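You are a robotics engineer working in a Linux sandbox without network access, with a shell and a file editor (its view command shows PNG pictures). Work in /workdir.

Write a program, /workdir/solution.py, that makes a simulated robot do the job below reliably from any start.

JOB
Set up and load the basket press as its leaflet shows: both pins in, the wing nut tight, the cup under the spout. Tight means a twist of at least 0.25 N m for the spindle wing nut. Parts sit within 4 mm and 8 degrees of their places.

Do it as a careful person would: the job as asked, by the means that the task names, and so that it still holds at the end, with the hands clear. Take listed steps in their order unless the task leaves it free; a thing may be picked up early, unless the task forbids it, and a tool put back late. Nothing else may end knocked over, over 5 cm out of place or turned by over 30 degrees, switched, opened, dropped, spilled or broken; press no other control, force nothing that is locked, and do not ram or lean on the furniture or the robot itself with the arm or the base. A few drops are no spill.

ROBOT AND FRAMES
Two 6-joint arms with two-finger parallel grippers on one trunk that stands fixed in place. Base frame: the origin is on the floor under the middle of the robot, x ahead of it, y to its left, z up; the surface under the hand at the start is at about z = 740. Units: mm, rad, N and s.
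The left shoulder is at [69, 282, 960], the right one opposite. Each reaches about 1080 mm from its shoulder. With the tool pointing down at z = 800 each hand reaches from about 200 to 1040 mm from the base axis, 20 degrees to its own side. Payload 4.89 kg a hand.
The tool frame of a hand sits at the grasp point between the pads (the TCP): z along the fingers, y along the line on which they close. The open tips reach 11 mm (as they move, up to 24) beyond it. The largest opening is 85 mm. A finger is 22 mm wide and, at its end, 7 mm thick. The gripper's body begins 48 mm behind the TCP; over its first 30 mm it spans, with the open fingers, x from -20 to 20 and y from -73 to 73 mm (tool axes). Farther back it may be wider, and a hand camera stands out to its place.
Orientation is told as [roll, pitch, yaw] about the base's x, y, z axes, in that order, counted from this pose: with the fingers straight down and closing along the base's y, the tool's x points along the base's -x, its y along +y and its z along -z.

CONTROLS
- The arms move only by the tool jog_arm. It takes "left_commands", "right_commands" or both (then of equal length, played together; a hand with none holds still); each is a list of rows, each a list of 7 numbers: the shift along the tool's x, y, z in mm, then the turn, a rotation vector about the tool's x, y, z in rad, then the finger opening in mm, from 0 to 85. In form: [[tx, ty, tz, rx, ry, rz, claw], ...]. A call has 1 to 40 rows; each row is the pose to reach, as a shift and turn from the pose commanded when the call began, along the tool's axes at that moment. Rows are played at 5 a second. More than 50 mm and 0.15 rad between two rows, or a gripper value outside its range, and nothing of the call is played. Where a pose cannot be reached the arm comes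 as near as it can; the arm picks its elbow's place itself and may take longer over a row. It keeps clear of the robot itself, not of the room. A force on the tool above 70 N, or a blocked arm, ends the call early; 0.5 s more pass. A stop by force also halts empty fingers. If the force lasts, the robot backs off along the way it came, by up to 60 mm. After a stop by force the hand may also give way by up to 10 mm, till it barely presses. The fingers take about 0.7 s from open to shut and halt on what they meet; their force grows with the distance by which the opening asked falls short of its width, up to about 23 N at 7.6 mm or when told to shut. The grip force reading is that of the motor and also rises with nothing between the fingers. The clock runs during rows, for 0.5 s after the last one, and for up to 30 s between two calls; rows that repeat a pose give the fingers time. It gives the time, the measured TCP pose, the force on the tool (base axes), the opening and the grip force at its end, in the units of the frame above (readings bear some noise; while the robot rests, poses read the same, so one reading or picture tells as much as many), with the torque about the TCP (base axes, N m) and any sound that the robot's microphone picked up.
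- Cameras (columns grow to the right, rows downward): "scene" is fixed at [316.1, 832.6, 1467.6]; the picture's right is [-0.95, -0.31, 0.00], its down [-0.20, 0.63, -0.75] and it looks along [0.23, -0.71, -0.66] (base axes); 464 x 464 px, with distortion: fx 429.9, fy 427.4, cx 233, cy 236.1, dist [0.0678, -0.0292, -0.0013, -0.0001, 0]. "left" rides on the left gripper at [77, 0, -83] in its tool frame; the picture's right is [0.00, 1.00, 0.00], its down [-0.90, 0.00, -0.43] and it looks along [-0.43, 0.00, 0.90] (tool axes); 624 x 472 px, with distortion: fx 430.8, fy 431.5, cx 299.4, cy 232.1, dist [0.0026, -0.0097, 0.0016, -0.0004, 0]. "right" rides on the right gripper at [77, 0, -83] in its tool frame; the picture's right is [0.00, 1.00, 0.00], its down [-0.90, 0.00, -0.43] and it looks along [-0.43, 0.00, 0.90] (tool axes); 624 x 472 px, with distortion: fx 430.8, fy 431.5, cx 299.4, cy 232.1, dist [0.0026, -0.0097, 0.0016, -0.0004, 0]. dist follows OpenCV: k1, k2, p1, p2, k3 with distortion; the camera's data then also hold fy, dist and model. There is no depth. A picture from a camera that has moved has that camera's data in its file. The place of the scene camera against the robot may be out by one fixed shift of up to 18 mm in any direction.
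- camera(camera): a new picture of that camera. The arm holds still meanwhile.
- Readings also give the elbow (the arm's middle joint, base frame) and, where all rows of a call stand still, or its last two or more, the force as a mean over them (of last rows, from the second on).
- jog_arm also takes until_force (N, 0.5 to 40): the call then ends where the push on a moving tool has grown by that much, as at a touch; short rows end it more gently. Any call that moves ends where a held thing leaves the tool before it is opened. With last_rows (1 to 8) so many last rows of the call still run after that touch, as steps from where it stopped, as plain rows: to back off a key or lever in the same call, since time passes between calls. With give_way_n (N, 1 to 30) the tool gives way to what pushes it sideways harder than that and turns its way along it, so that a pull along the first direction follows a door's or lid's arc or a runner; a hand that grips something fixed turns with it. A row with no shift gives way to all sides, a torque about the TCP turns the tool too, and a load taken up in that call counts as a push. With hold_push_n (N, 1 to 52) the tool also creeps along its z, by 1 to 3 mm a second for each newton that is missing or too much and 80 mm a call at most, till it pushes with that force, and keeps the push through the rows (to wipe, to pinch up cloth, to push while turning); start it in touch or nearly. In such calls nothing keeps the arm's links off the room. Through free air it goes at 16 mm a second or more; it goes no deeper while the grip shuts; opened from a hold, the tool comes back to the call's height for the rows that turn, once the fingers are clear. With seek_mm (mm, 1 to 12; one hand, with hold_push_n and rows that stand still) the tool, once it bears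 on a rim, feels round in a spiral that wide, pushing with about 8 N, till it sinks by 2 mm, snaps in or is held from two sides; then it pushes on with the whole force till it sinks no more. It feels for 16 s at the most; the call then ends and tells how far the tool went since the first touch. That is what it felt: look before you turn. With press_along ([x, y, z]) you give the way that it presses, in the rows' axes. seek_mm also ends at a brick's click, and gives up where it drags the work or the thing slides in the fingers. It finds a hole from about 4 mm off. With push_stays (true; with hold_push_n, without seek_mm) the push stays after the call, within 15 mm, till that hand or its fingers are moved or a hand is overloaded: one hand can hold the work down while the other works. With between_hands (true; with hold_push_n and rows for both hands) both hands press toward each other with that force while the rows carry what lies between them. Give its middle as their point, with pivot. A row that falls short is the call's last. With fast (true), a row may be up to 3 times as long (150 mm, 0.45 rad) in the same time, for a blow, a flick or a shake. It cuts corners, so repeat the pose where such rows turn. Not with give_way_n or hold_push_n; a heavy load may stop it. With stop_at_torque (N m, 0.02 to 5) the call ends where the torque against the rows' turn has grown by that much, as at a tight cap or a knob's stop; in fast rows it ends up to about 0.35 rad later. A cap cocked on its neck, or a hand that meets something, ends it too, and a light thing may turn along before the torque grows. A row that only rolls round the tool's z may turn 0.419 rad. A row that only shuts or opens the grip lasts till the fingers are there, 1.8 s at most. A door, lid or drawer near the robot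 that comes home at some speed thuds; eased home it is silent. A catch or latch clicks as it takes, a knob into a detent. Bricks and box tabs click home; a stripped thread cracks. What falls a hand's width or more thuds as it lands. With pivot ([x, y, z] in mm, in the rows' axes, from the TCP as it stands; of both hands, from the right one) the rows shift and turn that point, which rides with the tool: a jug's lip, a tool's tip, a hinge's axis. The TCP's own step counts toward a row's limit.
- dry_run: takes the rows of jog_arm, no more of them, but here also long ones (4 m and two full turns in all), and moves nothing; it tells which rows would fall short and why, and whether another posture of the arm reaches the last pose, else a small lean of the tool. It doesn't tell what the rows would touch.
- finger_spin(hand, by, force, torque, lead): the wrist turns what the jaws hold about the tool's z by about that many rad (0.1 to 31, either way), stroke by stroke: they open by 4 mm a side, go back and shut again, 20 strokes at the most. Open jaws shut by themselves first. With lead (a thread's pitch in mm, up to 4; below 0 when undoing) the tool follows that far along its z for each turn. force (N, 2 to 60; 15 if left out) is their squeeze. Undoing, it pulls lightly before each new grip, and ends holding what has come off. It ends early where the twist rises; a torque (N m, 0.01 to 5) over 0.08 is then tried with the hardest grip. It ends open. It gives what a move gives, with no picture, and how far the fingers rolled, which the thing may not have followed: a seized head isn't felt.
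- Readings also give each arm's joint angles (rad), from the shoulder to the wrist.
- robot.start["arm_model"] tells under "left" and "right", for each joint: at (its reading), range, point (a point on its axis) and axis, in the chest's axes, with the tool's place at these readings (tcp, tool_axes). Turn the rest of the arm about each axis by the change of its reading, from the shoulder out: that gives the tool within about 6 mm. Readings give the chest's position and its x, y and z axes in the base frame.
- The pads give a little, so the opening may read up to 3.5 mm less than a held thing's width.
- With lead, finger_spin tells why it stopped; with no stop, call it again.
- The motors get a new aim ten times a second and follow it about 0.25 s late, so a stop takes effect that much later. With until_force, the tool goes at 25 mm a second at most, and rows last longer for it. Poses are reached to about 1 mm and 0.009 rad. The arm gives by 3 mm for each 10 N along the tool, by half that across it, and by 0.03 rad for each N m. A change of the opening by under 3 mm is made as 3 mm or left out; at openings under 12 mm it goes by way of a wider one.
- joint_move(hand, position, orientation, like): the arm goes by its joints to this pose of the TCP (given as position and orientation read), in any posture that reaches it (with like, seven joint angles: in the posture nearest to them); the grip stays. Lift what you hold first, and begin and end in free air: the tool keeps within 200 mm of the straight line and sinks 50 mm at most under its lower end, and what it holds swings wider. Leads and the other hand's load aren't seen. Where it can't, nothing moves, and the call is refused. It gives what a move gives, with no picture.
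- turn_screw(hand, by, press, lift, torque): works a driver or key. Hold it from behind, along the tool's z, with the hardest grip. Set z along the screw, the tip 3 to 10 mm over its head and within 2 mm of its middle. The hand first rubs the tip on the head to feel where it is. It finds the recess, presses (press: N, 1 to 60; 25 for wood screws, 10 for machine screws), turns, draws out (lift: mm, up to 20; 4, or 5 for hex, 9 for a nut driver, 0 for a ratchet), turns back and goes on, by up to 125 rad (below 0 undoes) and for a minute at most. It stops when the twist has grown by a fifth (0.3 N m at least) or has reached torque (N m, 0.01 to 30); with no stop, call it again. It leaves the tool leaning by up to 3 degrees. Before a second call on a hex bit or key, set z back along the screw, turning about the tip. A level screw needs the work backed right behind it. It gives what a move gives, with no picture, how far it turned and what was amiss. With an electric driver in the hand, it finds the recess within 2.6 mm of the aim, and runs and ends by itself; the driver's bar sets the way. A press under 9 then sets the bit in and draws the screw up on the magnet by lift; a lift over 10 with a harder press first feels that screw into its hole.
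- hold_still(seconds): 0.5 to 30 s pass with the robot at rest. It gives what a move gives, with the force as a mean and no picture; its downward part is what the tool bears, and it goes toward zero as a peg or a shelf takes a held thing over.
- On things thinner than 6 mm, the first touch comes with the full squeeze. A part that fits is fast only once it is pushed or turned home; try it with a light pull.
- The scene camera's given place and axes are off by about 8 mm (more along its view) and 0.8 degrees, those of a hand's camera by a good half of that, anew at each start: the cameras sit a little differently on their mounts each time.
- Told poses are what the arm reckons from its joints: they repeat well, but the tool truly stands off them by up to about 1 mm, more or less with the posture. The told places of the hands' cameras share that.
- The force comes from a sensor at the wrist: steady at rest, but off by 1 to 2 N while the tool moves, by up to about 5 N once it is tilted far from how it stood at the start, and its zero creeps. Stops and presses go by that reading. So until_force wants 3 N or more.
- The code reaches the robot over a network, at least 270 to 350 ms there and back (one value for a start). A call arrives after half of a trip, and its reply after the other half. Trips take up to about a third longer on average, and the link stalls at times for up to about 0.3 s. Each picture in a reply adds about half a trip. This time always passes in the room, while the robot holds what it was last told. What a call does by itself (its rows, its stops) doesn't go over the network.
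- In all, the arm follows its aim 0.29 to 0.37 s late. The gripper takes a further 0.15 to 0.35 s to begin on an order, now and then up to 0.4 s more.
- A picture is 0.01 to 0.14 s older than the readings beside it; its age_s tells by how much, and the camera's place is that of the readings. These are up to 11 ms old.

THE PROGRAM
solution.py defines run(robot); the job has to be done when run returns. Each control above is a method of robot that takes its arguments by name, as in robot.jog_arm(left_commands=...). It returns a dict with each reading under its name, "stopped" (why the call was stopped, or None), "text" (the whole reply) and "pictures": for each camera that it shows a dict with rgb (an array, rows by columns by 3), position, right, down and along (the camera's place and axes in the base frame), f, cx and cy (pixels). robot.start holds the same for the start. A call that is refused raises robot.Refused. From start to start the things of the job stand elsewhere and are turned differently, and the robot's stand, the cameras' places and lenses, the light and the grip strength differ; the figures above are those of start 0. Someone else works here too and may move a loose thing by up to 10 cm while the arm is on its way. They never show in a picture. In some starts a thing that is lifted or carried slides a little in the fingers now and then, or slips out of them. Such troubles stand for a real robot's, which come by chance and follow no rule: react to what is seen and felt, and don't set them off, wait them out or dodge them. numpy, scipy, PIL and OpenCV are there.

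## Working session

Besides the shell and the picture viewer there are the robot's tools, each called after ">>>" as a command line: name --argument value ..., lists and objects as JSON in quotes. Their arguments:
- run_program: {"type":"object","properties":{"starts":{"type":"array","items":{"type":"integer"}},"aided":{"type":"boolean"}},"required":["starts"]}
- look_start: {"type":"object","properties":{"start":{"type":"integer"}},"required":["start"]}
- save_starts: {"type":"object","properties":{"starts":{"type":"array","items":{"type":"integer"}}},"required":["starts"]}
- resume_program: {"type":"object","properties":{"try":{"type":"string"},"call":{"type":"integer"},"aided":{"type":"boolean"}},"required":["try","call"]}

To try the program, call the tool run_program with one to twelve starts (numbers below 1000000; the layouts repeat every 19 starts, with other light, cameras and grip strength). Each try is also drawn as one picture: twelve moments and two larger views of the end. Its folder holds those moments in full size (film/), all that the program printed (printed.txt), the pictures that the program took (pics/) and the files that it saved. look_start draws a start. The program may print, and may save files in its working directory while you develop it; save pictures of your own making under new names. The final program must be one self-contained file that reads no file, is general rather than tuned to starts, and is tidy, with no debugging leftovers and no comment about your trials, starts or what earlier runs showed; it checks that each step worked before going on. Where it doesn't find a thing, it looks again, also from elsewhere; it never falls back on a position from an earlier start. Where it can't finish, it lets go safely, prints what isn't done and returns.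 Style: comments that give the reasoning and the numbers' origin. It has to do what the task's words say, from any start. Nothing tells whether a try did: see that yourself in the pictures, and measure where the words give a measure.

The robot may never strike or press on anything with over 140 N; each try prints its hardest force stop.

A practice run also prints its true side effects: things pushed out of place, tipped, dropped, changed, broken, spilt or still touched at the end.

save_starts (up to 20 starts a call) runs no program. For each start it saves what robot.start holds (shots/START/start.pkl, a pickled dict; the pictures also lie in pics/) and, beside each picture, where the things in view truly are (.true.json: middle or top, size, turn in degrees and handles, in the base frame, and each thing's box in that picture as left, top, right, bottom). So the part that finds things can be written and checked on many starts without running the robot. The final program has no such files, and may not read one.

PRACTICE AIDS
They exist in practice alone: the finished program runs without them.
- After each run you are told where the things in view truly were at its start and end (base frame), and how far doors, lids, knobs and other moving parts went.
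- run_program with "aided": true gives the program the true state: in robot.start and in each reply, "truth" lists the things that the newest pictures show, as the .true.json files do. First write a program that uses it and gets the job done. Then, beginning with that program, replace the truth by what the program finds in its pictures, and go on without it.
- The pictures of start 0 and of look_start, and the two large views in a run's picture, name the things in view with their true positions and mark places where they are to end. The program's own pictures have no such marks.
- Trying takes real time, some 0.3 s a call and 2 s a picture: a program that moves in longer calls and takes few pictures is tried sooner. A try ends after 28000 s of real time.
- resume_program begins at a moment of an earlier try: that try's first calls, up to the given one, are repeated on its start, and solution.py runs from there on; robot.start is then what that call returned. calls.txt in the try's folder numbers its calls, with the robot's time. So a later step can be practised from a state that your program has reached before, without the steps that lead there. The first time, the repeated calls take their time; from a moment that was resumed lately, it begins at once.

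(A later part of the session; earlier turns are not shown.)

```bash
cd /workdir; cat src/d_vision.py src/f_body.py
```

```text
# --------------------------------------------------------------------------------------
# Seeing: a shape's pose is fitted to the edges in pictures.
# --------------------------------------------------------------------------------------
EDGE_FLOOR = 4.0  # grey levels per pixel: a weaker slope is grain or a soft shadow


class Lens:
    """How a camera truly sits, against the place that is told for it."""

    def __init__(self):
        self.offset = np.eye(4)


class View:
    """A picture, its camera, and the robot's own parts that stand in it."""

    def __init__(self, picture, lens, blockers=()):
        self.lens, self.blockers = lens, list(blockers)
        self.image = cv2.GaussianBlur(np.asarray(picture["rgb"], np.float32), (0, 0), 0.7)
        self.size = np.array(self.image.shape[1::-1])
        self.focal = np.array([picture["f"], picture.get("fy", picture["f"])], float)
        self.centre = np.array([picture["cx"], picture["cy"]], float)
        self.bend = np.array(picture.get("dist", np.zeros(5)), float)
        u, _, vt = np.linalg.svd(np.array([picture[axis] for axis in ("right", "down", "along")], float).T)
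        self.told = np.eye(4)
        self.told[:3, :3], self.told[:3, 3] = u @ vt, picture["position"]

    @property
    def pose(self):
        return self.told @ self.lens.offset

    @property
    def eye(self):
        return self.pose[:3, 3]

    def project(self, points):
        local = apply(inv(self.pose), points)
        depth = np.maximum(local[..., 2], 1e-3)
        x, y = local[..., 0] / depth, local[..., 1] / depth
        r2 = np.minimum(x * x + y * y, 1.5)  # the lens model folds back far outside the picture
        k1, k2, p1, p2, k3 = self.bend
        radial = 1 + r2 * (k1 + r2 * (k2 + r2 * k3))
        inside = r2 < 1.5
        bent = np.stack([x * radial + inside * (2 * p1 * x * y + p2 * (r2 + 2 * x * x)),
                         y * radial + inside * (p1 * (r2 + 2 * y * y) + 2 * p2 * x * y)], -1)
        return bent * self.focal + self.centre

    def frames(self, pixels, border=3):
        return ((pixels > border) & (pixels < self.size - 1 - border)).all(-1)

    def shows(self, points, others=()):
        """Which points lie in the picture and behind none of the (shape, pose) pairs."""
        shown = self.frames(self.project(points))
        for shape, T in self.blockers + list(others):
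            if shown.any():
                back = inv(T)
                shown[shown] = ~shape.hides(apply(back, points[shown]), apply(back, self.eye))
        return shown

    def sample(self, pixels):
        return cv2.remap(self.image, pixels.astype(np.float32), None, cv2.INTER_CUBIC,
                         borderMode=cv2.BORDER_REPLICATE)


class Edges:
    """A shape's edge points in one view, with the picture's slope across each of them."""
    STEP = 0.5  # pixels

    def __init__(self, view, shape, T, reach, others=()):
        index = shape.seen_from(apply(inv(T), view.eye))
        index = index[::len(index) // 900 + 1]
        points = apply(T, shape.points[index])
        pixels = view.project(points)
        along = view.project(points + shape.along[index] @ T[:3, :3].T) - pixels
        camera = view.pose
        local = apply(inv(camera), points)
        scale = view.focal[0] / np.maximum(local[:, 2], 1)
        # An edge that points at the camera says nothing.
        keep = view.shows(points, others) & (np.linalg.norm(along, axis=1) > 0.2 * scale)
        self.points, self.count = points[keep], int(keep.sum())
        pixels, along, local = pixels[keep], unit(along[keep]), local[keep]
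        across = along[:, ::-1] * (1, -1)
        # How many pixels the edge moves across itself for 1 mm along each base axis.
        lean = -(across * local[:, :2]).sum(1) / local[:, 2]
        self.pull = np.c_[across, lean] @ camera[:3, :3].T * scale[keep, None]
        self.offsets = np.arange(-reach, reach + self.STEP / 2, self.STEP)
        self.slope = np.zeros((self.count, len(self.offsets)))
        if self.count:
            spots = np.arange(-reach - self.STEP, reach + 1.5 * self.STEP, self.STEP)
            line = pixels[:, None] + across[:, None] * spots[:, None]
            colours = sum(view.sample(line + k * along[:, None]) for k in (-1, 0, 1)) / 3
            self.slope = np.linalg.norm(colours[:, 2:] - colours[:, :-2], axis=2)
        self.peaks = np.zeros(self.slope.shape, bool)
        middle = self.slope[:, 1:-1]
        self.peaks[:, 1:-1] = (middle >= self.slope[:, :-2]) & (middle > self.slope[:, 2:]) & (middle > EDGE_FLOOR)
        self.strength = self.peaks * self.slope ** 2 / (self.slope ** 2 + (2.5 * EDGE_FLOOR) ** 2)

    def jacobian(self, frame):
        """Pixels across each edge per shift and turn of the shape along the axes of a frame."""
        return np.hstack([self.pull @ frame[:3, :3],
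                          np.cross(self.points - frame[:3, 3], self.pull) @ frame[:3, :3]])

    def nearest(self, width):
        """Offset (pixels) and strength of the likeliest edge at each point."""
        best = (self.strength * np.exp(-0.5 * (self.offsets / width) ** 2)).argmax(1)
        k, rows = np.clip(best, 1, len(self.offsets) - 2), np.arange(self.count)
        a, b, c = (self.slope[rows, k + i] for i in (-1, 0, 1))
        fine = np.clip(0.5 * (a - c) / np.minimum(a - 2 * b + c, -1e-6), -1, 1)
        return self.offsets[k] + fine * self.STEP, self.strength[rows, best]


def nudged(T, frame, twist):
    """The pose shifted and turned along the axes of a frame."""
    return frame @ pose(twist[:3], twist[3:]) @ inv(frame) @ T


def robust_solve(jacobian, offsets, weights, width, spread, drift=0.0):
    """Least squares that ignores offsets far over width; spread and drift are the prior."""
    step = np.zeros(jacobian.shape[1])
    for _ in range(6):
        # Neighbouring points share their errors, so each counts a quarter.
        w = 0.25 * weights / (1 + ((offsets - jacobian @ step) / width) ** 2) ** 2
        step = np.linalg.solve(jacobian.T @ (jacobian * w[:, None]) + np.diag(spread ** -2.0),
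                               jacobian.T @ (w * offsets) - drift / spread ** 2)
    return step


def coarse_search(edges, frame, spread):
    """The twist within about two spreads that lays most of the shape on edges."""
    jacobian = np.vstack([e.jacobian(frame) for e in edges])
    strength = np.vstack([e.strength for e in edges])
    thin = len(jacobian) // 400 + 1
    jacobian, strength = jacobian[::thin], strength[::thin]
    rng, rows = np.random.default_rng(0), np.arange(len(jacobian))
    tries = np.zeros((1, 6))
    for scatter, blur in ((1.0, 2.5), (0.4, 2.0), (0.2, 1.3), (0.08, 0.9)):
        soft = ndimage.gaussian_filter1d(strength, blur / Edges.STEP, axis=1, mode="constant")
        soft = np.minimum(soft * 2.5 * blur / Edges.STEP, 1)
        soft[:, [0, -1]] = 0
        tries = np.vstack([tries, tries[rng.integers(len(tries), size=2000)]
                           + rng.normal(size=(2000, 6)) * spread * scatter])
        cells = np.rint((tries @ jacobian.T - edges[0].offsets[0]) / Edges.STEP).astype(int)
        scores = soft[rows, np.clip(cells, 0, soft.shape[1] - 1)].mean(1)
        tries = tries[np.argsort(0.002 * ((tries / spread) ** 2).sum(1) - scores)[:25]]
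    return tries[0]


def fit(shape, guess, views, spread, others=(), axes=None):
    """The shape's pose near a guess, and the share of its edges that the pictures bear out.

    spread: how far off the guess may be (3 x mm, 3 x rad) along the axes of the pose
    `axes`, or else along the base's axes through the shape's middle.
    """
    spread = np.array(spread, float)
    frame = pose(apply(guess, shape.middle)) if axes is None else axes
    edges = [Edges(view, shape, guess, 1, others) for view in views]
    views = [view for view, e in zip(views, edges) if e.count >= 12]
    if not views:
        return guess, 0.0
    swing = np.concatenate([np.linalg.norm(e.jacobian(frame) * spread, axis=1) for e in edges if e.count])
    reach = float(np.clip(np.ceil(2.5 * np.percentile(swing, 80)), 4, 45))
    twist = coarse_search([Edges(view, shape, guess, reach, others) for view in views], frame, spread)
    for reach in (4, 3, 2.5, 2.5):
        edges = [Edges(view, shape, nudged(guess, frame, twist), reach, others) for view in views]
        offsets, weights = np.hstack([e.nearest(reach / 2) for e in edges])
        twist = twist + robust_solve(np.vstack([e.jacobian(frame) for e in edges]), offsets, weights,
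                                     reach / 2.5, spread, twist)
    support = (weights * np.exp(-0.5 * offsets ** 2)).sum() / max(len(offsets), 12)
    return nudged(guess, frame, twist), float(support)


def calibrate(press, views, reaches):
    """Fit the press's pose and each camera's offset together; returns the pose and its support."""
    lenses = list({id(view.lens): view.lens for view in views}.values())
    # The press stands level; a camera is off by some 5 mm and half a degree.
    spread = np.array([50, 50, 5, 1e-5, 1e-5, 1] + [6, 6, 6, 0.012, 0.012, 0.012] * len(lenses))
    for reach in reaches:
        frame, blocks, found = pose(press[:3, 3]), [], []
        for view in views:
            edges = Edges(view, PRESS, press, reach)
            block = np.zeros((edges.count, len(spread)))
            block[:, :6] = edges.jacobian(frame)
            column = 6 + 6 * lenses.index(view.lens)
            block[:, column:column + 6] = -edges.jacobian(view.pose)
            blocks.append(block)
            found.append(edges.nearest(reach / 2))
        offsets, weights = np.hstack(found)
        drift = np.concatenate([np.zeros(6)] + [np.r_[lens.offset[:3, 3], turn_of(lens.offset)] for lens in lenses])
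        step = robust_solve(np.vstack(blocks), offsets, weights, reach / 2, spread, drift)
        press = nudged(press, frame, step[:6])
        for lens, twist in zip(lenses, step[6:].reshape(-1, 6)):
            lens.offset = lens.offset @ pose(twist[:3], twist[3:])
    return press, float((weights * np.exp(-0.5 * offsets ** 2)).sum() / max(len(offsets), 12))


# --------------------------------------------------------------------------------------
# The robot's body: gripper outline (measured from pictures of one hand) and arm geometry.
# --------------------------------------------------------------------------------------
WIDE = 85.0
FINGER = Shape(Solid(box(-11.5, 11.5, 0, 7.5), -38, 0.5, edges=""),
               Solid(box(-11.5, 11.5, 7, 14), -38, -5, edges=""),
               Solid(box(-16, 16, -2, 34), -58, -34, edges=""))


def tip_reach(opening):
    """How far the fingertips stand past the TCP: they swing on a 57 mm link, from 11 to 24.7."""
    return np.sqrt(57.15 ** 2 - (opening / 2 - 5.2) ** 2) - 32.4


def finger_poses(opening):
    return [flat(yaw=turn) @ pose((0, opening / 2, tip_reach(opening))) for turn in (0, np.pi)]


def beads(a, b, radius, spacing=None):
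    """Balls (x, y, z, radius) that fill the rod from a to b."""
    a, b = np.array(a, float), np.array(b, float)
    count = int(np.linalg.norm(b - a) / (spacing or 0.7 * radius)) + 2
    return np.c_[np.linspace(a, b, count), np.full(count, float(radius))]


@functools.lru_cache(maxsize=None)
def gripper_balls(opening):
    """The gripper as balls in the tool's frame; the radii hold a margin, none at the pads."""
    y, tip = opening / 2, tip_reach(opening)
    knuckle = (66 - 0.08 * (WIDE - opening), -88 + 0.27 * (WIDE - opening))
    side = [beads((x, y + dy, tip), (x, y + dy, tip - 37), 0, 5)
            for x in (-11, -5.5, 0, 5.5, 11) for dy in (0, 7)]
    side += [beads((x, y + 13, tip - 7), (x, y + 13, tip - 37), 0.5, 6) for x in (-8, 0, 8)]
    for x in (-1, 1):
        side += [beads((7 * x, y + 7, tip - 44), (7 * x, y + 25, tip - 48), 8.5),
                 beads((7 * x, y + 25, tip - 48), (7 * x, *knuckle), 8.5),
                 beads((8 * x, y + 7, tip - 44), (13 * x, 13, -77), 8.5)]
    side += [beads((0, 6, -66), (0, 26, -84), 19)]
    side = np.vstack(side)
    return np.vstack([side, side * (1, -1, 1, 1), beads((0, 0, -125), (0, 0, -200), 44),
                      beads((-36, 0, -100), (-36, 0, -110), 26), beads((45, 0, -118), (82, 0, -100), 22)])


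class Kinematics:
    """A six-joint arm with an offset wrist, in the posture it starts in (elbow up)."""

    def __init__(self, model, chest, outward):
        points = apply(chest, model["point"])
        self.base, self.outward = points[0], outward
        self.limits = np.array(model["range"], float)[[0, 1, 3, 4, 5, 6]]
        self.shoulder_in = np.linalg.norm(points[1] - points[0])
        self.wrist_in = np.linalg.norm(points[5] - points[4])
        self.forearm = np.linalg.norm(points[4] - points[3])
        across = unit(points[0] - points[1])
        self.elbow_in = (points[0] - points[3]) @ across
        self.upper_arm = np.linalg.norm(np.cross(points[3] - points[1], across))
        axis = chest[:3, :3] @ np.array(model["axis"][5], float)
        tcp = apply(chest, model["tcp"])
        self.wrist_link = abs((points[6] - points[5]) @ axis)
        self.tool_length = np.linalg.norm(np.cross(tcp - points[5], axis))

    def _frame(self, heading):
        return np.array([np.cos(heading), np.sin(heading), 0]), np.array([-np.sin(heading), np.cos(heading), 0])

    def solve(self, T, slack=0.05):
        """Joint angles for a tool pose, or None if it lies out of reach or near a joint's end."""
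        axis = T[:3, 2]
        wrist = T[:3, 3] - self.tool_length * axis - self.base
        offset, distance = self.elbow_in + self.wrist_in, np.hypot(wrist[0], wrist[1])
        if distance < 1.5 * offset:
            return None
        heading = np.arctan2(wrist[1], wrist[0]) + self.outward * np.arcsin(offset / distance)
        ahead, left = self._frame(heading)
        swing = np.arccos(np.clip(-self.outward * axis @ left, -1, 1))
        if not 0.35 < swing < np.pi - 0.35:  # the wrist is singular with the tool along `left`
            return None
        link = unit(np.cross(axis, left))
        forward, rise = (wrist - self.wrist_link * link) @ ahead, (wrist - self.wrist_link * link)[2]
        bend = (forward ** 2 + rise ** 2 - self.upper_arm ** 2 - self.forearm ** 2) / (2 * self.upper_arm * self.forearm)
        if not -1 < bend < np.cos(0.25):  # an arm almost straight follows badly
            return None
        elbow = np.arccos(bend)
        shoulder = np.arctan2(forward, rise) - np.arctan2(self.forearm * np.sin(elbow),
                                                          self.upper_arm + self.forearm * bend)
        pitch = np.arctan2(-link[2], link @ ahead)
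        roll = np.arctan2(np.cross(-link, T[:3, 0]) @ axis, -link @ T[:3, 0])
        joints = np.array([-self.outward * heading, shoulder, elbow, shoulder + elbow - pitch, swing,
                           -self.outward * roll])
        inside = (joints > self.limits[:, 0] + slack) & (joints < self.limits[:, 1] - slack)
        return joints if inside.all() else None

    def chain(self, joints):
        """Elbow, the three wrist points, the sideways direction and the tool's pose."""
        ahead, left = self._frame(-self.outward * joints[0])
        inward = -self.outward * left
        shoulder, fore, pitch = joints[1], joints[1] + joints[2], joints[1] + joints[2] - joints[3]
        elbow = self.base + self.elbow_in * inward + self.upper_arm * (np.sin(shoulder) * ahead + np.cos(shoulder) * UP)
        first = elbow + self.forearm * (np.sin(fore) * ahead + np.cos(fore) * UP)
        second = first + self.wrist_in * inward
        link = np.cos(pitch) * ahead - np.sin(pitch) * UP
        third = second + self.wrist_link * link
        axis = np.sin(joints[4]) * np.cross(left, link) + np.cos(joints[4]) * inward
        T = np.eye(4)
        T[:3] = np.c_[-link, np.cross(link, axis), axis, third + self.tool_length * axis]
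        return elbow, first, second, third, inward, T @ flat(yaw=-self.outward * joints[5])

    def tool(self, joints):
        return self.chain(joints)[-1]

    def balls(self, joints):
        """The arm as balls, each some 8 mm thicker than its link; the first rows are the wrist's."""
        elbow, first, second, third, inward, T = self.chain(joints)
        link, upper = unit(third - second), elbow + (self.shoulder_in - self.elbow_in) * inward
        wrist = np.vstack([beads(second - 20 * link, third, 50), beads(third - 20 * T[:3, 2], third + 40 * T[:3, 2], 48),
                           beads(first - 15 * inward, second, 50)])
        links = np.vstack([beads(elbow, first, 52), beads(elbow, upper + 15 * inward, 68),
                           beads(upper, self.base + self.shoulder_in * inward, 66),
                           beads(self.base + self.shoulder_in * inward, self.base, 72),
                           beads(self.base, self.base - 160 * UP, 80)])
        return wrist, links
```

```bash
cd /workdir; cat src/g_arm.py dev/survey.py dev/fake.py dev/montage.py
```

```text
# --------------------------------------------------------------------------------------
# Moving: what stands in the way, and arms that go round it.
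# --------------------------------------------------------------------------------------
FAR = 40.0  # clearances are only worked out up to this
TRAVEL_MARGIN = 15.0


class Trouble(Exception):
    """A step did not work out; the caller may try it another way."""


class Thing:
    """Something on the table, with the pose at which it was last seen or left."""

    def __init__(self, shape, T, kind=None, margin=0.0):
        self.shape, self.pose, self.kind, self.margin = shape, T, kind, margin
        self.goal = None  # the place in the press that it fills

    @property
    def middle(self):
        return apply(self.pose, self.shape.middle)

    def balls(self):
        points = self.shape.points[::len(self.shape.points) // 200 + 1]
        return np.c_[points, np.zeros(len(points))]


def moved(T, balls):
    return np.c_[apply(T, balls[:, :3]), balls[:, 3]]


def ball_gap(a, b):
    return (cdist(a[:, :3], b[:, :3]) - a[:, 3:] - b[:, 3]).min()


class World:
    def __init__(self, table):
        self.table = table
        self.unseen = 290.0  # till the table is surveyed, anything may stand a leaflet high on it
        self.things = []

    def clearance(self, balls, ignore=(), table=True):
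        """The least distance of the balls from the table and from the things on it."""
        points, radii = balls[:, :3], balls[:, 3]
        least = FAR
        if table:
            over = points[:, 0] > 200  # the table begins in front of the robot's stand
            least = (points[over, 2] - radii[over]).min(initial=np.inf) - self.table - self.unseen
        for thing in self.things:
            if thing not in ignore:
                near = np.linalg.norm(points - thing.middle, axis=1) - radii < thing.shape.radius + FAR
                if near.any():
                    distance = thing.shape.distance(apply(inv(thing.pose), points[near]))
                    least = min(least, (distance - radii[near]).min() - thing.margin)
        return min(least, FAR)

    def bulk(self, ignore=()):
        return [(thing.shape, thing.pose) for thing in self.things if thing not in ignore]


class Arm:
    def __init__(self, robot, side, world):
        self.robot, self.side, self.world = robot, side, world
        self.outward = 1 if side == "left" else -1
        chest = pose(robot.start["chest position"])
        chest[:3, :3] = np.array(robot.start["chest axes"]).T
        self.kinematics = Kinematics(robot.start["arm_model"][side], chest, self.outward)
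        self.lens, self.other = Lens(), None
        self.held, self.hold = None, None  # the thing in the fingers, and its pose in the tool's frame
        self.note(robot.start)
        self.asked_opening = WIDE
        self.mount = inv(self.tool) @ View(robot.start["pictures"][side], self.lens).told

    # ---- readings and pictures
    def note(self, reply):
        def reading(name):
            return np.array(reply[f"{self.side}_{name}"], float)

        self.tool = pose(reading("position"), Rotation.from_euler("xyz", reading("orientation")).as_rotvec()) @ TOOL_DOWN
        self.joints = reading("joint angles")[[0, 1, 3, 4, 5, 6]]
        self.force, self.torque = reading("force"), reading("wrist_torque")
        self.opening, self.squeeze = float(reading("opening")), float(reading("grasp_force"))
        self.stopped = reply["stopped"]
        if self.held:
            self.held.pose = self.tool @ self.hold

    def fingers(self):
        return [(FINGER, self.tool @ T) for T in finger_poses(min(self.opening, WIDE))]

    def look(self):
        picture = self.robot.camera(camera=self.side)["pictures"][self.side]
        return View(picture, self.lens, self.fingers() + self.other.fingers())

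    def aimed(self, target, distance, heading=0.0, slant=0.0):
        """The tool pose from which the camera sees the target, slanting by that much toward heading."""
        camera = flat(*target, heading) @ pose(turn=(0, -slant, 0)) @ TOOL_DOWN @ flat(z=-distance, yaw=np.pi / 2)
        return camera @ inv(self.mount @ self.lens.offset)

    # ---- plain moves
    def send(self, poses, opening=None, **options):
        """Play tool poses as rows; returns why it stopped early, if it did."""
        if opening is not None:
            self.asked_opening = float(np.clip(opening, 0, WIDE))
        poses = list(poses)
        while poses:
            rows = []
            while poses and len(rows) < 40:
                step = inv(self.tool) @ poses[0]
                if rows and np.linalg.norm(turn_of(step)) > 2.8:  # a rotation vector wraps at pi
                    break
                rows.append([*map(float, step[:3, 3]), *map(float, turn_of(step)), self.asked_opening])
                poses.pop(0)
            reply = self.robot.jog_arm(**{f"{self.side}_commands": rows}, **options)
            self.note(reply)
            self.other.note(reply)
            if self.stopped:
                break
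        return self.stopped

    def line(self, goal, step=25.0, opening=None, **options):
        distance, angle = gap(self.tool, goal)
        count = int(max(distance / step, angle / 0.12)) + 1
        return self.send([between(self.tool, goal, (k + 1) / count) for k in range(count)], opening, **options)

    def settle(self, goal, within=0.3):
        """Take out what a move left over, which may be a millimetre."""
        for _ in range(3):
            distance, angle = gap(self.tool, goal)
            if distance < within and angle < 0.004:
                break
            self.send([goal] * 2)

    def grip(self, opening):
        self.send([self.tool] * 3, opening)

    # ---- planned moves
    def body(self):
        """This arm as balls, for the other one to keep off."""
        return np.vstack([*self.kinematics.balls(self.joints), beads(self.tool[:3, 3], apply(self.tool, (0, 0, -110)), 100)])

    def clearance(self, path, opening, load=None, ignore=()):
        """The least clearance along a list of joint angles; load: balls in the tool's frame."""
        gripper, other = gripper_balls(round(opening)), self.other.body()
        balls, least = [], FAR
        for joints in path:
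            wrist, links = self.kinematics.balls(joints)
            T = self.kinematics.tool(joints)
            hand = moved(T, gripper if load is None else np.vstack([gripper, load]))
            bulky = hand[hand[:, 3] > 8]
            least = min(least, ball_gap(bulky, links) + 10, ball_gap(np.vstack([bulky, wrist, links]), other))
            balls += [hand, wrist, links]
        return min(least, self.world.clearance(np.vstack(balls), (self.held, *ignore)))

    def sweep(self, start, end, step, turn):
        """Joint angles from start to end, so close that the tool moves by step and turn at most."""
        tools = [self.kinematics.tool(joints) for joints in np.linspace(start, end, 7)]
        count = 6 * max(max(d / step, a / turn) for d, a in map(gap, tools, tools[1:]))
        return np.linspace(start, end, int(count) + 2)

    def route(self, goal, opening):
        """A short chain of joint angles to the goal that keeps clear of everything."""
        solve, load = self.kinematics.solve, moved(self.hold, self.held.balls()) if self.held else None
        ends = [self.joints, solve(goal, slack=0.0)]
        if ends[1] is None:
            raise Trouble("a pose lies out of reach")
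        margins = [min(TRAVEL_MARGIN, self.clearance([end], opening, load) - 1) for end in ends]
        if margins[1] < -1:
            raise Trouble("a pose is not clear")
        nodes, blocked, free = list(ends), set(), set()
        rng = np.random.default_rng(1)
        for scatter in (0, 0.15, 0.3, 0.5):
            # Waypoints: raised, and where the reach gives out drawn in toward the shoulder.
            for share, rise in itertools.product((0, 0.5, 1), (50, 110, 180, 260, 340)):
                T = self.kinematics.tool(ends[0] + share * (ends[1] - ends[0]) + rng.normal(size=6) * scatter)
                back = unit((self.kinematics.base - T[:3, 3]) * (1, 1, 0))
                options = (solve(shifted(T, rise * UP + pull * back)) for pull in (0, 60, 130, 220))
                joints = next((option for option in options if option is not None), None)
                if joints is not None and self.clearance([joints], opening, load) > TRAVEL_MARGIN:
                    nodes.append(joints)
            places = np.array([self.kinematics.tool(joints)[:3, 3] for joints in nodes])
            costs = cdist(places, places) + 60 * cdist(nodes, nodes) + 30
            while True:
                chain = cheapest_chain(costs, blocked)
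                if chain is None:
                    break
                for leg in zip(chain, chain[1:]):
                    if leg not in free:
                        margin = min([TRAVEL_MARGIN] + [margins[k] for k in leg if k < 2])
                        path = self.sweep(nodes[leg[0]], nodes[leg[1]], 15, 0.12)
                        if self.clearance(path, opening, load) < margin:
                            blocked.add(leg)
                            break
                        free.add(leg)
                else:
                    return [nodes[k] for k in chain]
        raise Trouble("no clear way")

    def travel(self, goal, opening=None):
        opening = self.asked_opening if opening is None else opening
        chain = self.route(goal, self.opening if self.held else max(opening, self.opening))
        step = 30 if self.held else 45  # a row may be 50 mm and 0.15 rad
        path = np.vstack([self.sweep(a, b, step, 0.13)[1:] for a, b in zip(chain, chain[1:])])
        poses = [self.tool] + [self.kinematics.tool(joints) for joints in path]
        # Ease in and out.
        poses = [between(poses[0], poses[1], 0.35)] + poses[1:-1] + [between(poses[-2], goal, 0.7), goal]
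        self.send(poses, opening)
        if self.stopped or gap(self.tool, goal)[0] > 12:
            raise Trouble(f"the {self.side} arm did not get there ({self.stopped})")


def cheapest_chain(costs, blocked):
    """Dijkstra from node 0 to node 1, leaving out the blocked legs."""
    queue, done = [(0.0, (0,))], set()
    while queue:
        cost, chain = heapq.heappop(queue)
        here = chain[-1]
        if here == 1:
            return chain
        if here not in done:
            done.add(here)
            for there in range(len(costs)):
                if there not in done and (here, there) not in blocked:
                    heapq.heappush(queue, (cost + costs[here, there], chain + (there,)))
    return None


import pickle
def run(robot):
    world=World(740.0)
    arms=[Arm(robot,s,world) for s in ('left','right')]
    arms[0].other,arms[1].other=arms[1],arms[0]
    log=[]
    def park(a): a.travel(flat(420,a.outward*480,world.table+400)@TOOL_DOWN)
    park(arms[1])
    for a in arms:
        s=a.outward
        for T in (a.aimed((500,s*330,740),490),a.aimed((470,s*70,740),470,-s*0.9),a.aimed((690,s*90,740),470,s*0.6,0.1),a.aimed((900,s*60,740),500,-s*0.5,0.45),a.aimed((860,s*350,740),490,0,0.35)):
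            try: a.travel(T)
            except Trouble as e: print(e,T[:3,3]); continue
            r=robot.camera(camera=a.side)
            log.append(dict(side=a.side,pic=r['pictures'][a.side],tool=a.tool,truth=r.get('truth')))
        park(a)
    r=robot.camera(camera='scene')
    log.append(dict(side='scene',pic=r['pictures']['scene'],truth=r.get('truth')))
    pickle.dump(log,open('log.pkl','wb'))
# a kinematic stand-in for the robot, to catch plain mistakes before a run
import pickle,sys,numpy as np,runpy
from scipy.spatial.transform import Rotation as Rot
G=runpy.run_path('/workdir/solution.py')
class Fake:
    Refused=RuntimeError
    def __init__(s,n):
        s.start=pickle.load(open(f'/workdir/shots/{n}/start.pkl','rb')); s.r=dict(s.start)
        w=G['World'](740); s.a={k:G['Arm'](s,k,w) for k in('left','right')}; s.rows=0
    def jog_arm(s,**k):
        for side in s.a:
            if side+'_commands' in k:
                a=s.a[side]; prev=np.eye(4); rows=k[side+'_commands']; assert len(rows)<=40
                for r in rows:
                    D=G['pose'](r[:3],r[3:6]); d,an=G['gap'](prev,D); assert d<=50 and an<=0.15,(d,an); prev=D; s.rows+=1
                a.tool=a.tool@D; q=a.kinematics.solve(a.tool,0)
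                s.r[side+'_position']=a.tool[:3,3]; s.r[side+'_orientation']=Rot.from_matrix((a.tool@G['TOOL_DOWN'])[:3,:3]).as_euler('xyz'); s.r[side+'_joint angles']=np.insert(q,2,0)
                print(side,len(rows),a.tool[:3,3].round(),q.round(2))
        return s.r
    def camera(s,camera): return s.start
G['run'](Fake(int(sys.argv[1])))
import sys, cv2, numpy as np
def montage(files, cols, out, scale=1.0, labels=True):
    ims=[cv2.imread(f) for f in files]
    h=max(i.shape[0] for i in ims); w=max(i.shape[1] for i in ims)
    rows=(len(ims)+cols-1)//cols
    M=np.zeros((rows*h,cols*w,3),np.uint8)
    for k,i in enumerate(ims):
        r,c=divmod(k,cols)
        M[r*h:r*h+i.shape[0],c*w:c*w+i.shape[1]]=i
        if labels: cv2.putText(M,files[k][-28:],(c*w+3,r*h+14),cv2.FONT_HERSHEY_SIMPLEX,0.45,(0,255,0),1)
    if scale!=1: M=cv2.resize(M,None,fx=scale,fy=scale,interpolation=cv2.INTER_AREA if scale<1 else cv2.INTER_CUBIC)
    cv2.imwrite(out,M)
if __name__=='__main__':
    montage(sys.argv[4:],int(sys.argv[2]),sys.argv[1],float(sys.argv[3]))
```

```bash
cd /workdir; ls runs/007_start1 runs/007_start1/pics; python -c "
import pickle
L=pickle.load(open('runs/007_start1/log.pkl','rb'))
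print(len(L))
for l in L[:2]:
    print(l['side'], {k:(v if k!='rgb' else v.shape) for k,v in l['pic'].items()})
    print(l['truth'])
"; cat shots/0/pics/*scene.true.json | head -c 3000; ls runs/007_start1/film
```

```text
runs/007_start1:
calls.txt
film
film.png
log.pkl
pics
printed.txt
solution.py

runs/007_start1/pics:
000_left.json
000_left.png
000_right.json
000_right.png
000_scene.json
000_scene.png
004_left.json
004_left.png
006_left.json
006_left.png
009_left.json
009_left.png
011_left.json
011_left.png
014_left.json
014_left.png
018_right.json
018_right.png
020_right.json
020_right.png
023_right.json
023_right.png
025_right.json
025_right.png
028_right.json
028_right.png
030_scene.json
030_scene.png
11
left {'position': array([ 499.6,  329.9, 1229.7]), 'right': array([5.e-04, 1.e+00, 2.e-04]), 'down': array([ 1.e+00, -5.e-04,  8.e-04]), 'along': array([ 8.e-04,  2.e-04, -1.e+00]), 'f': 430.8, 'cx': 299.4, 'cy': 232.1, 'fy': 431.5, 'dist': array([ 0.0026, -0.0097,  0.0016, -0.0004,  0.    ]), 'model': 'radial', 'age_s': 0.029, 'rgb': (472, 624, 3)}
[{'name': 'black-hooped basket half', 'centre': [704.0, 279.0, 776.0], 'size': [170.0, 68.0, 72.0], 'yaw': 89.0, 'tilt': 0, 'foot_top_z': [740.0, 812.0]}, {'name': 'silver-hooped basket half', 'centre': [556.0, 144.0, 776.0], 'size': [170.0, 68.0, 72.0], 'yaw': 165.0, 'tilt': 0, 'foot_top_z': [740.0, 812.0]}, {'name': 'basket pin', 'centre': [751.0, -79.0, 747.0], 'size': [14.0, 14.0, 50.0], 'yaw': -137.0, 'tilt': 90, 'foot_top_z': [740.0, 754.0]}, {'name': 'mash bag', 'centre': [396.0, 89.0, 766.0], 'size': [100.0, 49.0, 52.0], 'yaw': -62.0, 'tilt': 0, 'foot_top_z': [740.0, 792.0]}, {'name': 'half-moon board', 'centre': [418.0, -214.0, 747.0], 'size': [101.0, 50.0, 14.0], 'yaw': 25.0, 'tilt': 0, 'foot_top_z': [740.0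, 754.0]}, {'name': 'press block', 'centre': [477.0, -407.0, 753.0], 'size': [22.0, 74.0, 26.0], 'yaw': -108.0, 'tilt': 0, 'foot_top_z': [740.0, 766.0]}, {'name': 'basket pin', 'centre': [658.0, -322.0, 747.0], 'size': [14.0, 14.0, 50.0], 'yaw': 145.0, 'tilt': 90, 'foot_top_z': [740.0, 754.0]}, {'name': 'mash bag', 'centre': [530.0, 275.0, 766.0], 'size': [100.0, 49.0, 52.0], 'yaw': -73.0, 'tilt': 0, 'foot_top_z': [740.0, 792.0]}, {'name': 'half-moon board', 'centre': [407.0, -66.0, 747.0], 'size': [101.0, 50.0, 14.0], 'yaw': 39.0, 'tilt': 0, 'foot_top_z': [740.0, 754.0]}, {'name': 'press block', 'centre': [404.0, -294.0, 753.0], 'size': [22.0, 74.0, 26.0], 'yaw': -82.0, 'tilt': 0, 'foot_top_z': [740.0, 766.0]}, {'name': 'thrust plate', 'centre': [588.0, -310.0, 751.0], 'size': [68.0, 65.0, 22.0], 'yaw': -2.0, 'tilt': 0, 'foot_top_z': [740.0, 762.0]}, {'name': 'must cup', 'centre': [385.0, 268.0, 761.0], 'size': [48.0, 48.0, 42.0], 'yaw': -30.0, 'tilt': 0, 'foot_top_z': [740.0, 782.0]}, {'name': 'spindle wing nut', 'centre': [803.0, -351.0, 752.0], 'size': [60.0, 28.0, 24.0], 'yaw': 42.0, 'tilt': 0, 'foot_top_z': [740.0, 764.0]}, {'name': 'thrust collar', 'centre': [495.0, 425.0, 744.0], 'size': [19.0, 19.0, 9.0], 'yaw': -90.0, 'tilt': 0, 'foot_top_z': [740.0, 749.0]}, {'name': 'thrust collar', 'centre': [577.0, 425.0, 744.0], 'size': [19.0, 19.0, 9.0], 'yaw': -90.0, 'tilt': 0, 'foot_top_z': [740.0, 749.0]}, {'name': 'star nut', 'centre': [639.0, 425.0, 750.0], 'size': [32.0, 28.0, 20.0], 'yaw': -90.0, 'tilt': 0, 'foot_top_z': [740.0, 760.0]}]
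left {'position': array([ 469.6,   70.5, 1209.5]), 'right': array([0.7836, 0.6212, 0.0029]), 'down': array([ 0.6212, -0.7836,  0.002 ]), 'along': array([ 3.6e-03,  2.0e-04, -1.0e+00]), 'f': 430.8, 'cx': 299.4, 'cy': 232.1, 'fy': 431.5, 'dist': array([ 0.0026, -0.0097,  0.0016, -0.0004,  0.    ]), 'model': 'radial', 'age_s': 0.036, 'rgb': (472, 624, 3)}
[{'name': 'black-hooped basket half', 'centre': [704.0, 279.0, 776.0], 'size': [170.0, 68.0, 72.0], 'yaw': 89.0, 'tilt': 0, 'foot_top_z': [740.0, 812.0]}, {'name': 'silver-hooped basket half', 'centre': [556.0, 144.0, 776.0], 'size': [170.0, 68.0, 72.0], 'yaw': 165.0, 'tilt': 0, 'foot_top_z': [740.0, 812.0]}, {'name': 'basket pin', 'centre': [751.0, -79.0, 747.0], 'size': [14.0, 14.0, 50.0], 'yaw': -137.0, 'tilt': 90, 'foot_top_z': [740.0, 754.0]}, {'name': 'mash bag', 'centre': [396.0, 89.0, 766.0], 'size': [100.0, 49.0, 52.0], 'yaw': -62.0, 'tilt': 0, 'foot_top_z': [740.0, 792.0]}, {'name': 'half-moon board', 'centre': [418.0, -214.0, 747.0], 'size': [101.0, 50.0, 14.0], 'yaw': 25.0, 'tilt': 0, 'foot_top_z': [740.0, 754.0]}, {'name': 'press block', 'centre': [477.0, -407.0, 753.0], 'size': [22.0, 74.0, 26.0], 'yaw': -108.0, 'tilt': 0, 'foot_top_z': [740.0, 766.0]}, {'name': 'basket pin', 'centre': [658.0, -322.0, 747.0], 'size': [14.0, 14.0, 50.0], 'yaw': 145.0, 'tilt': 90, 'foot_top_z': [740.0, 754.0]}, {'name': 'mash bag', 'centre': [530.0, 275.0, 766.0], 'size': [100.0, 49.0, 52.0], 'yaw': -73.0, 'tilt': 0, 'foot_top_z': [740.0, 792.0]}, {'name': 'half-moon board', 'centre': [407.0, -66.0, 747.0], 'size': [101.0, 50.0, 14.0], 'yaw': 39.0, 'tilt': 0, 'foot_top_z': [740.0, 754.0]}, {'name': 'press block', 'centre': [404.0, -294.0, 753.0], 'size': [22.0, 74.0, 26.0], 'yaw': -82.0, 'tilt': 0, 'foot_top_z': [740.0, 766.0]},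 {'name': 'thrust plate', 'centre': [588.0, -310.0, 751.0], 'size': [68.0, 65.0, 22.0], 'yaw': -2.0, 'tilt': 0, 'foot_top_z': [740.0, 762.0]}, {'name': 'must cup', 'centre': [385.0, 268.0, 761.0], 'size': [48.0, 48.0, 42.0], 'yaw': -30.0, 'tilt': 0, 'foot_top_z': [740.0, 782.0]}, {'name': 'spindle wing nut', 'centre': [803.0, -351.0, 752.0], 'size': [60.0, 28.0, 24.0], 'yaw': 42.0, 'tilt': 0, 'foot_top_z': [740.0, 764.0]}, {'name': 'siphon leaflet', 'centre': [571.0, -660.0, 873.0], 'size': [420.0, 193.0, 265.0], 'yaw': 90.0, 'tilt': 0, 'foot_top_z': [740.0, 1005.0]}]
{"time_s": 0.0, "things": [{"name": "black-hooped basket half", "centre": [758.0, 398.0, 776.0], "size": [170.0, 68.0, 72.0], "yaw": -54.0, "tilt": 0, "foot_top_z": [740.0, 812.0], "box": [60, 282, 103, 354]}, {"name": "silver-hooped basket half", "centre": [613.0, 275.0, 776.0], "size": [170.0, 68.0, 72.0], "yaw": 85.0, "tilt": 0, "foot_top_z": [740.0, 812.0], "box": [140, 256, 195, 323]}, {"name": "basket pin", "centre": [798.0, -198.0, 747.0], "size": [14.0, 14.0, 50.0], "yaw": -80.0, "tilt": 90, "foot_top_z": [740.0, 754.0], "box": [177, 172, 194, 178]}, {"name": "mash bag", "centre": [494.0, 274.0, 766.0], "size": [100.0, 49.0, 52.0], "yaw": -139.0, "tilt": 0, "foot_top_z": [740.0, 792.0], "box": [210, 296, 253, 330]}, {"name": "half-moon board", "centre": [517.0, -110.0, 747.0], "size": [101.0, 50.0, 14.0], "yaw": -90.0, "tilt": 0, "foot_top_z": [740.0, 754.0], "box": [257, 199, 280, 225]}, {"name": "press block", "centre": [364.0, 52.0, 753.0], "size": [22.0, 74.0, 26.0], "yaw": 55.0, "tilt": 0, "foot_top_z": [740.0, 766.0], "box": [297, 246, 326, 274]}, {"name": "basket pin", "centre": [496.0, -271.0, 747.0], "size": [14.0, 14.0, 50.0], "yaw": 52.0, "tilt": 90, "foot_top_z": [740.0, 754.0], "box": [281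, 175, 293, 185]}, {"name": "mash bag", "centre": [405.0, 446.0, 766.0], "size": [100.0, 49.0, 52.0], "yaw": 180.0, "tilt": 0, "foot_top_z": [740.0, 792.0], "box": [217, 380, 272, 424]}, {"name": "half-moon board", "centre": [409.0, -186.0, 747.0], "size": [101.0, 50.0, 14.0], "yaw": -22.0, "tilt": 0, "foot_top_z": [740.0, 754.0], "box": [297, 190, 331, 211]}, {"name": "press block", "centre": [436.0, -92.0, 753.0], "size": [22.0, 74.0, 26.0], "yaw": 141.0, "tilt": 0, "foot_top_z": [740.0, 766.0], "box": [281, 208, 308, 228]}, {"name": "thrust plate", "centre": [603.0, -199.0, 751.0], "size": [68.0, 65.0, 22.0], "yaw": -15.0, "tilt": 0, "foot_top_z": [740.0, 762.0], "box": [235, 179, 258, 196]}, {"name": "must cup", "centre": [576.0, 452.0, 761.0], "size": [48.0, 48.0, 42.0], "yaw": 137.0, "tilt": 0, "foot_top_z": [740.0, 782.0], "box": [140, 357, 168, 391]}, {"name": "spindle wing nut", "centre": [638.0, -101.0, 752.0], "size": [60.0, 28.0, 24.0], "yaw": -62.0, "tilt": 0, "foot_top_z": [740.0, 764.0], "box": [219, 192, 229, 207]}]}00_0s.png
01_5s.png
02_5s.png
03_13s.png
04_20s.png
05_26s.png
06_26s.png
07_33s.png
08_40s.png
09_44s.png
10_44s.png
11_45s.png
```

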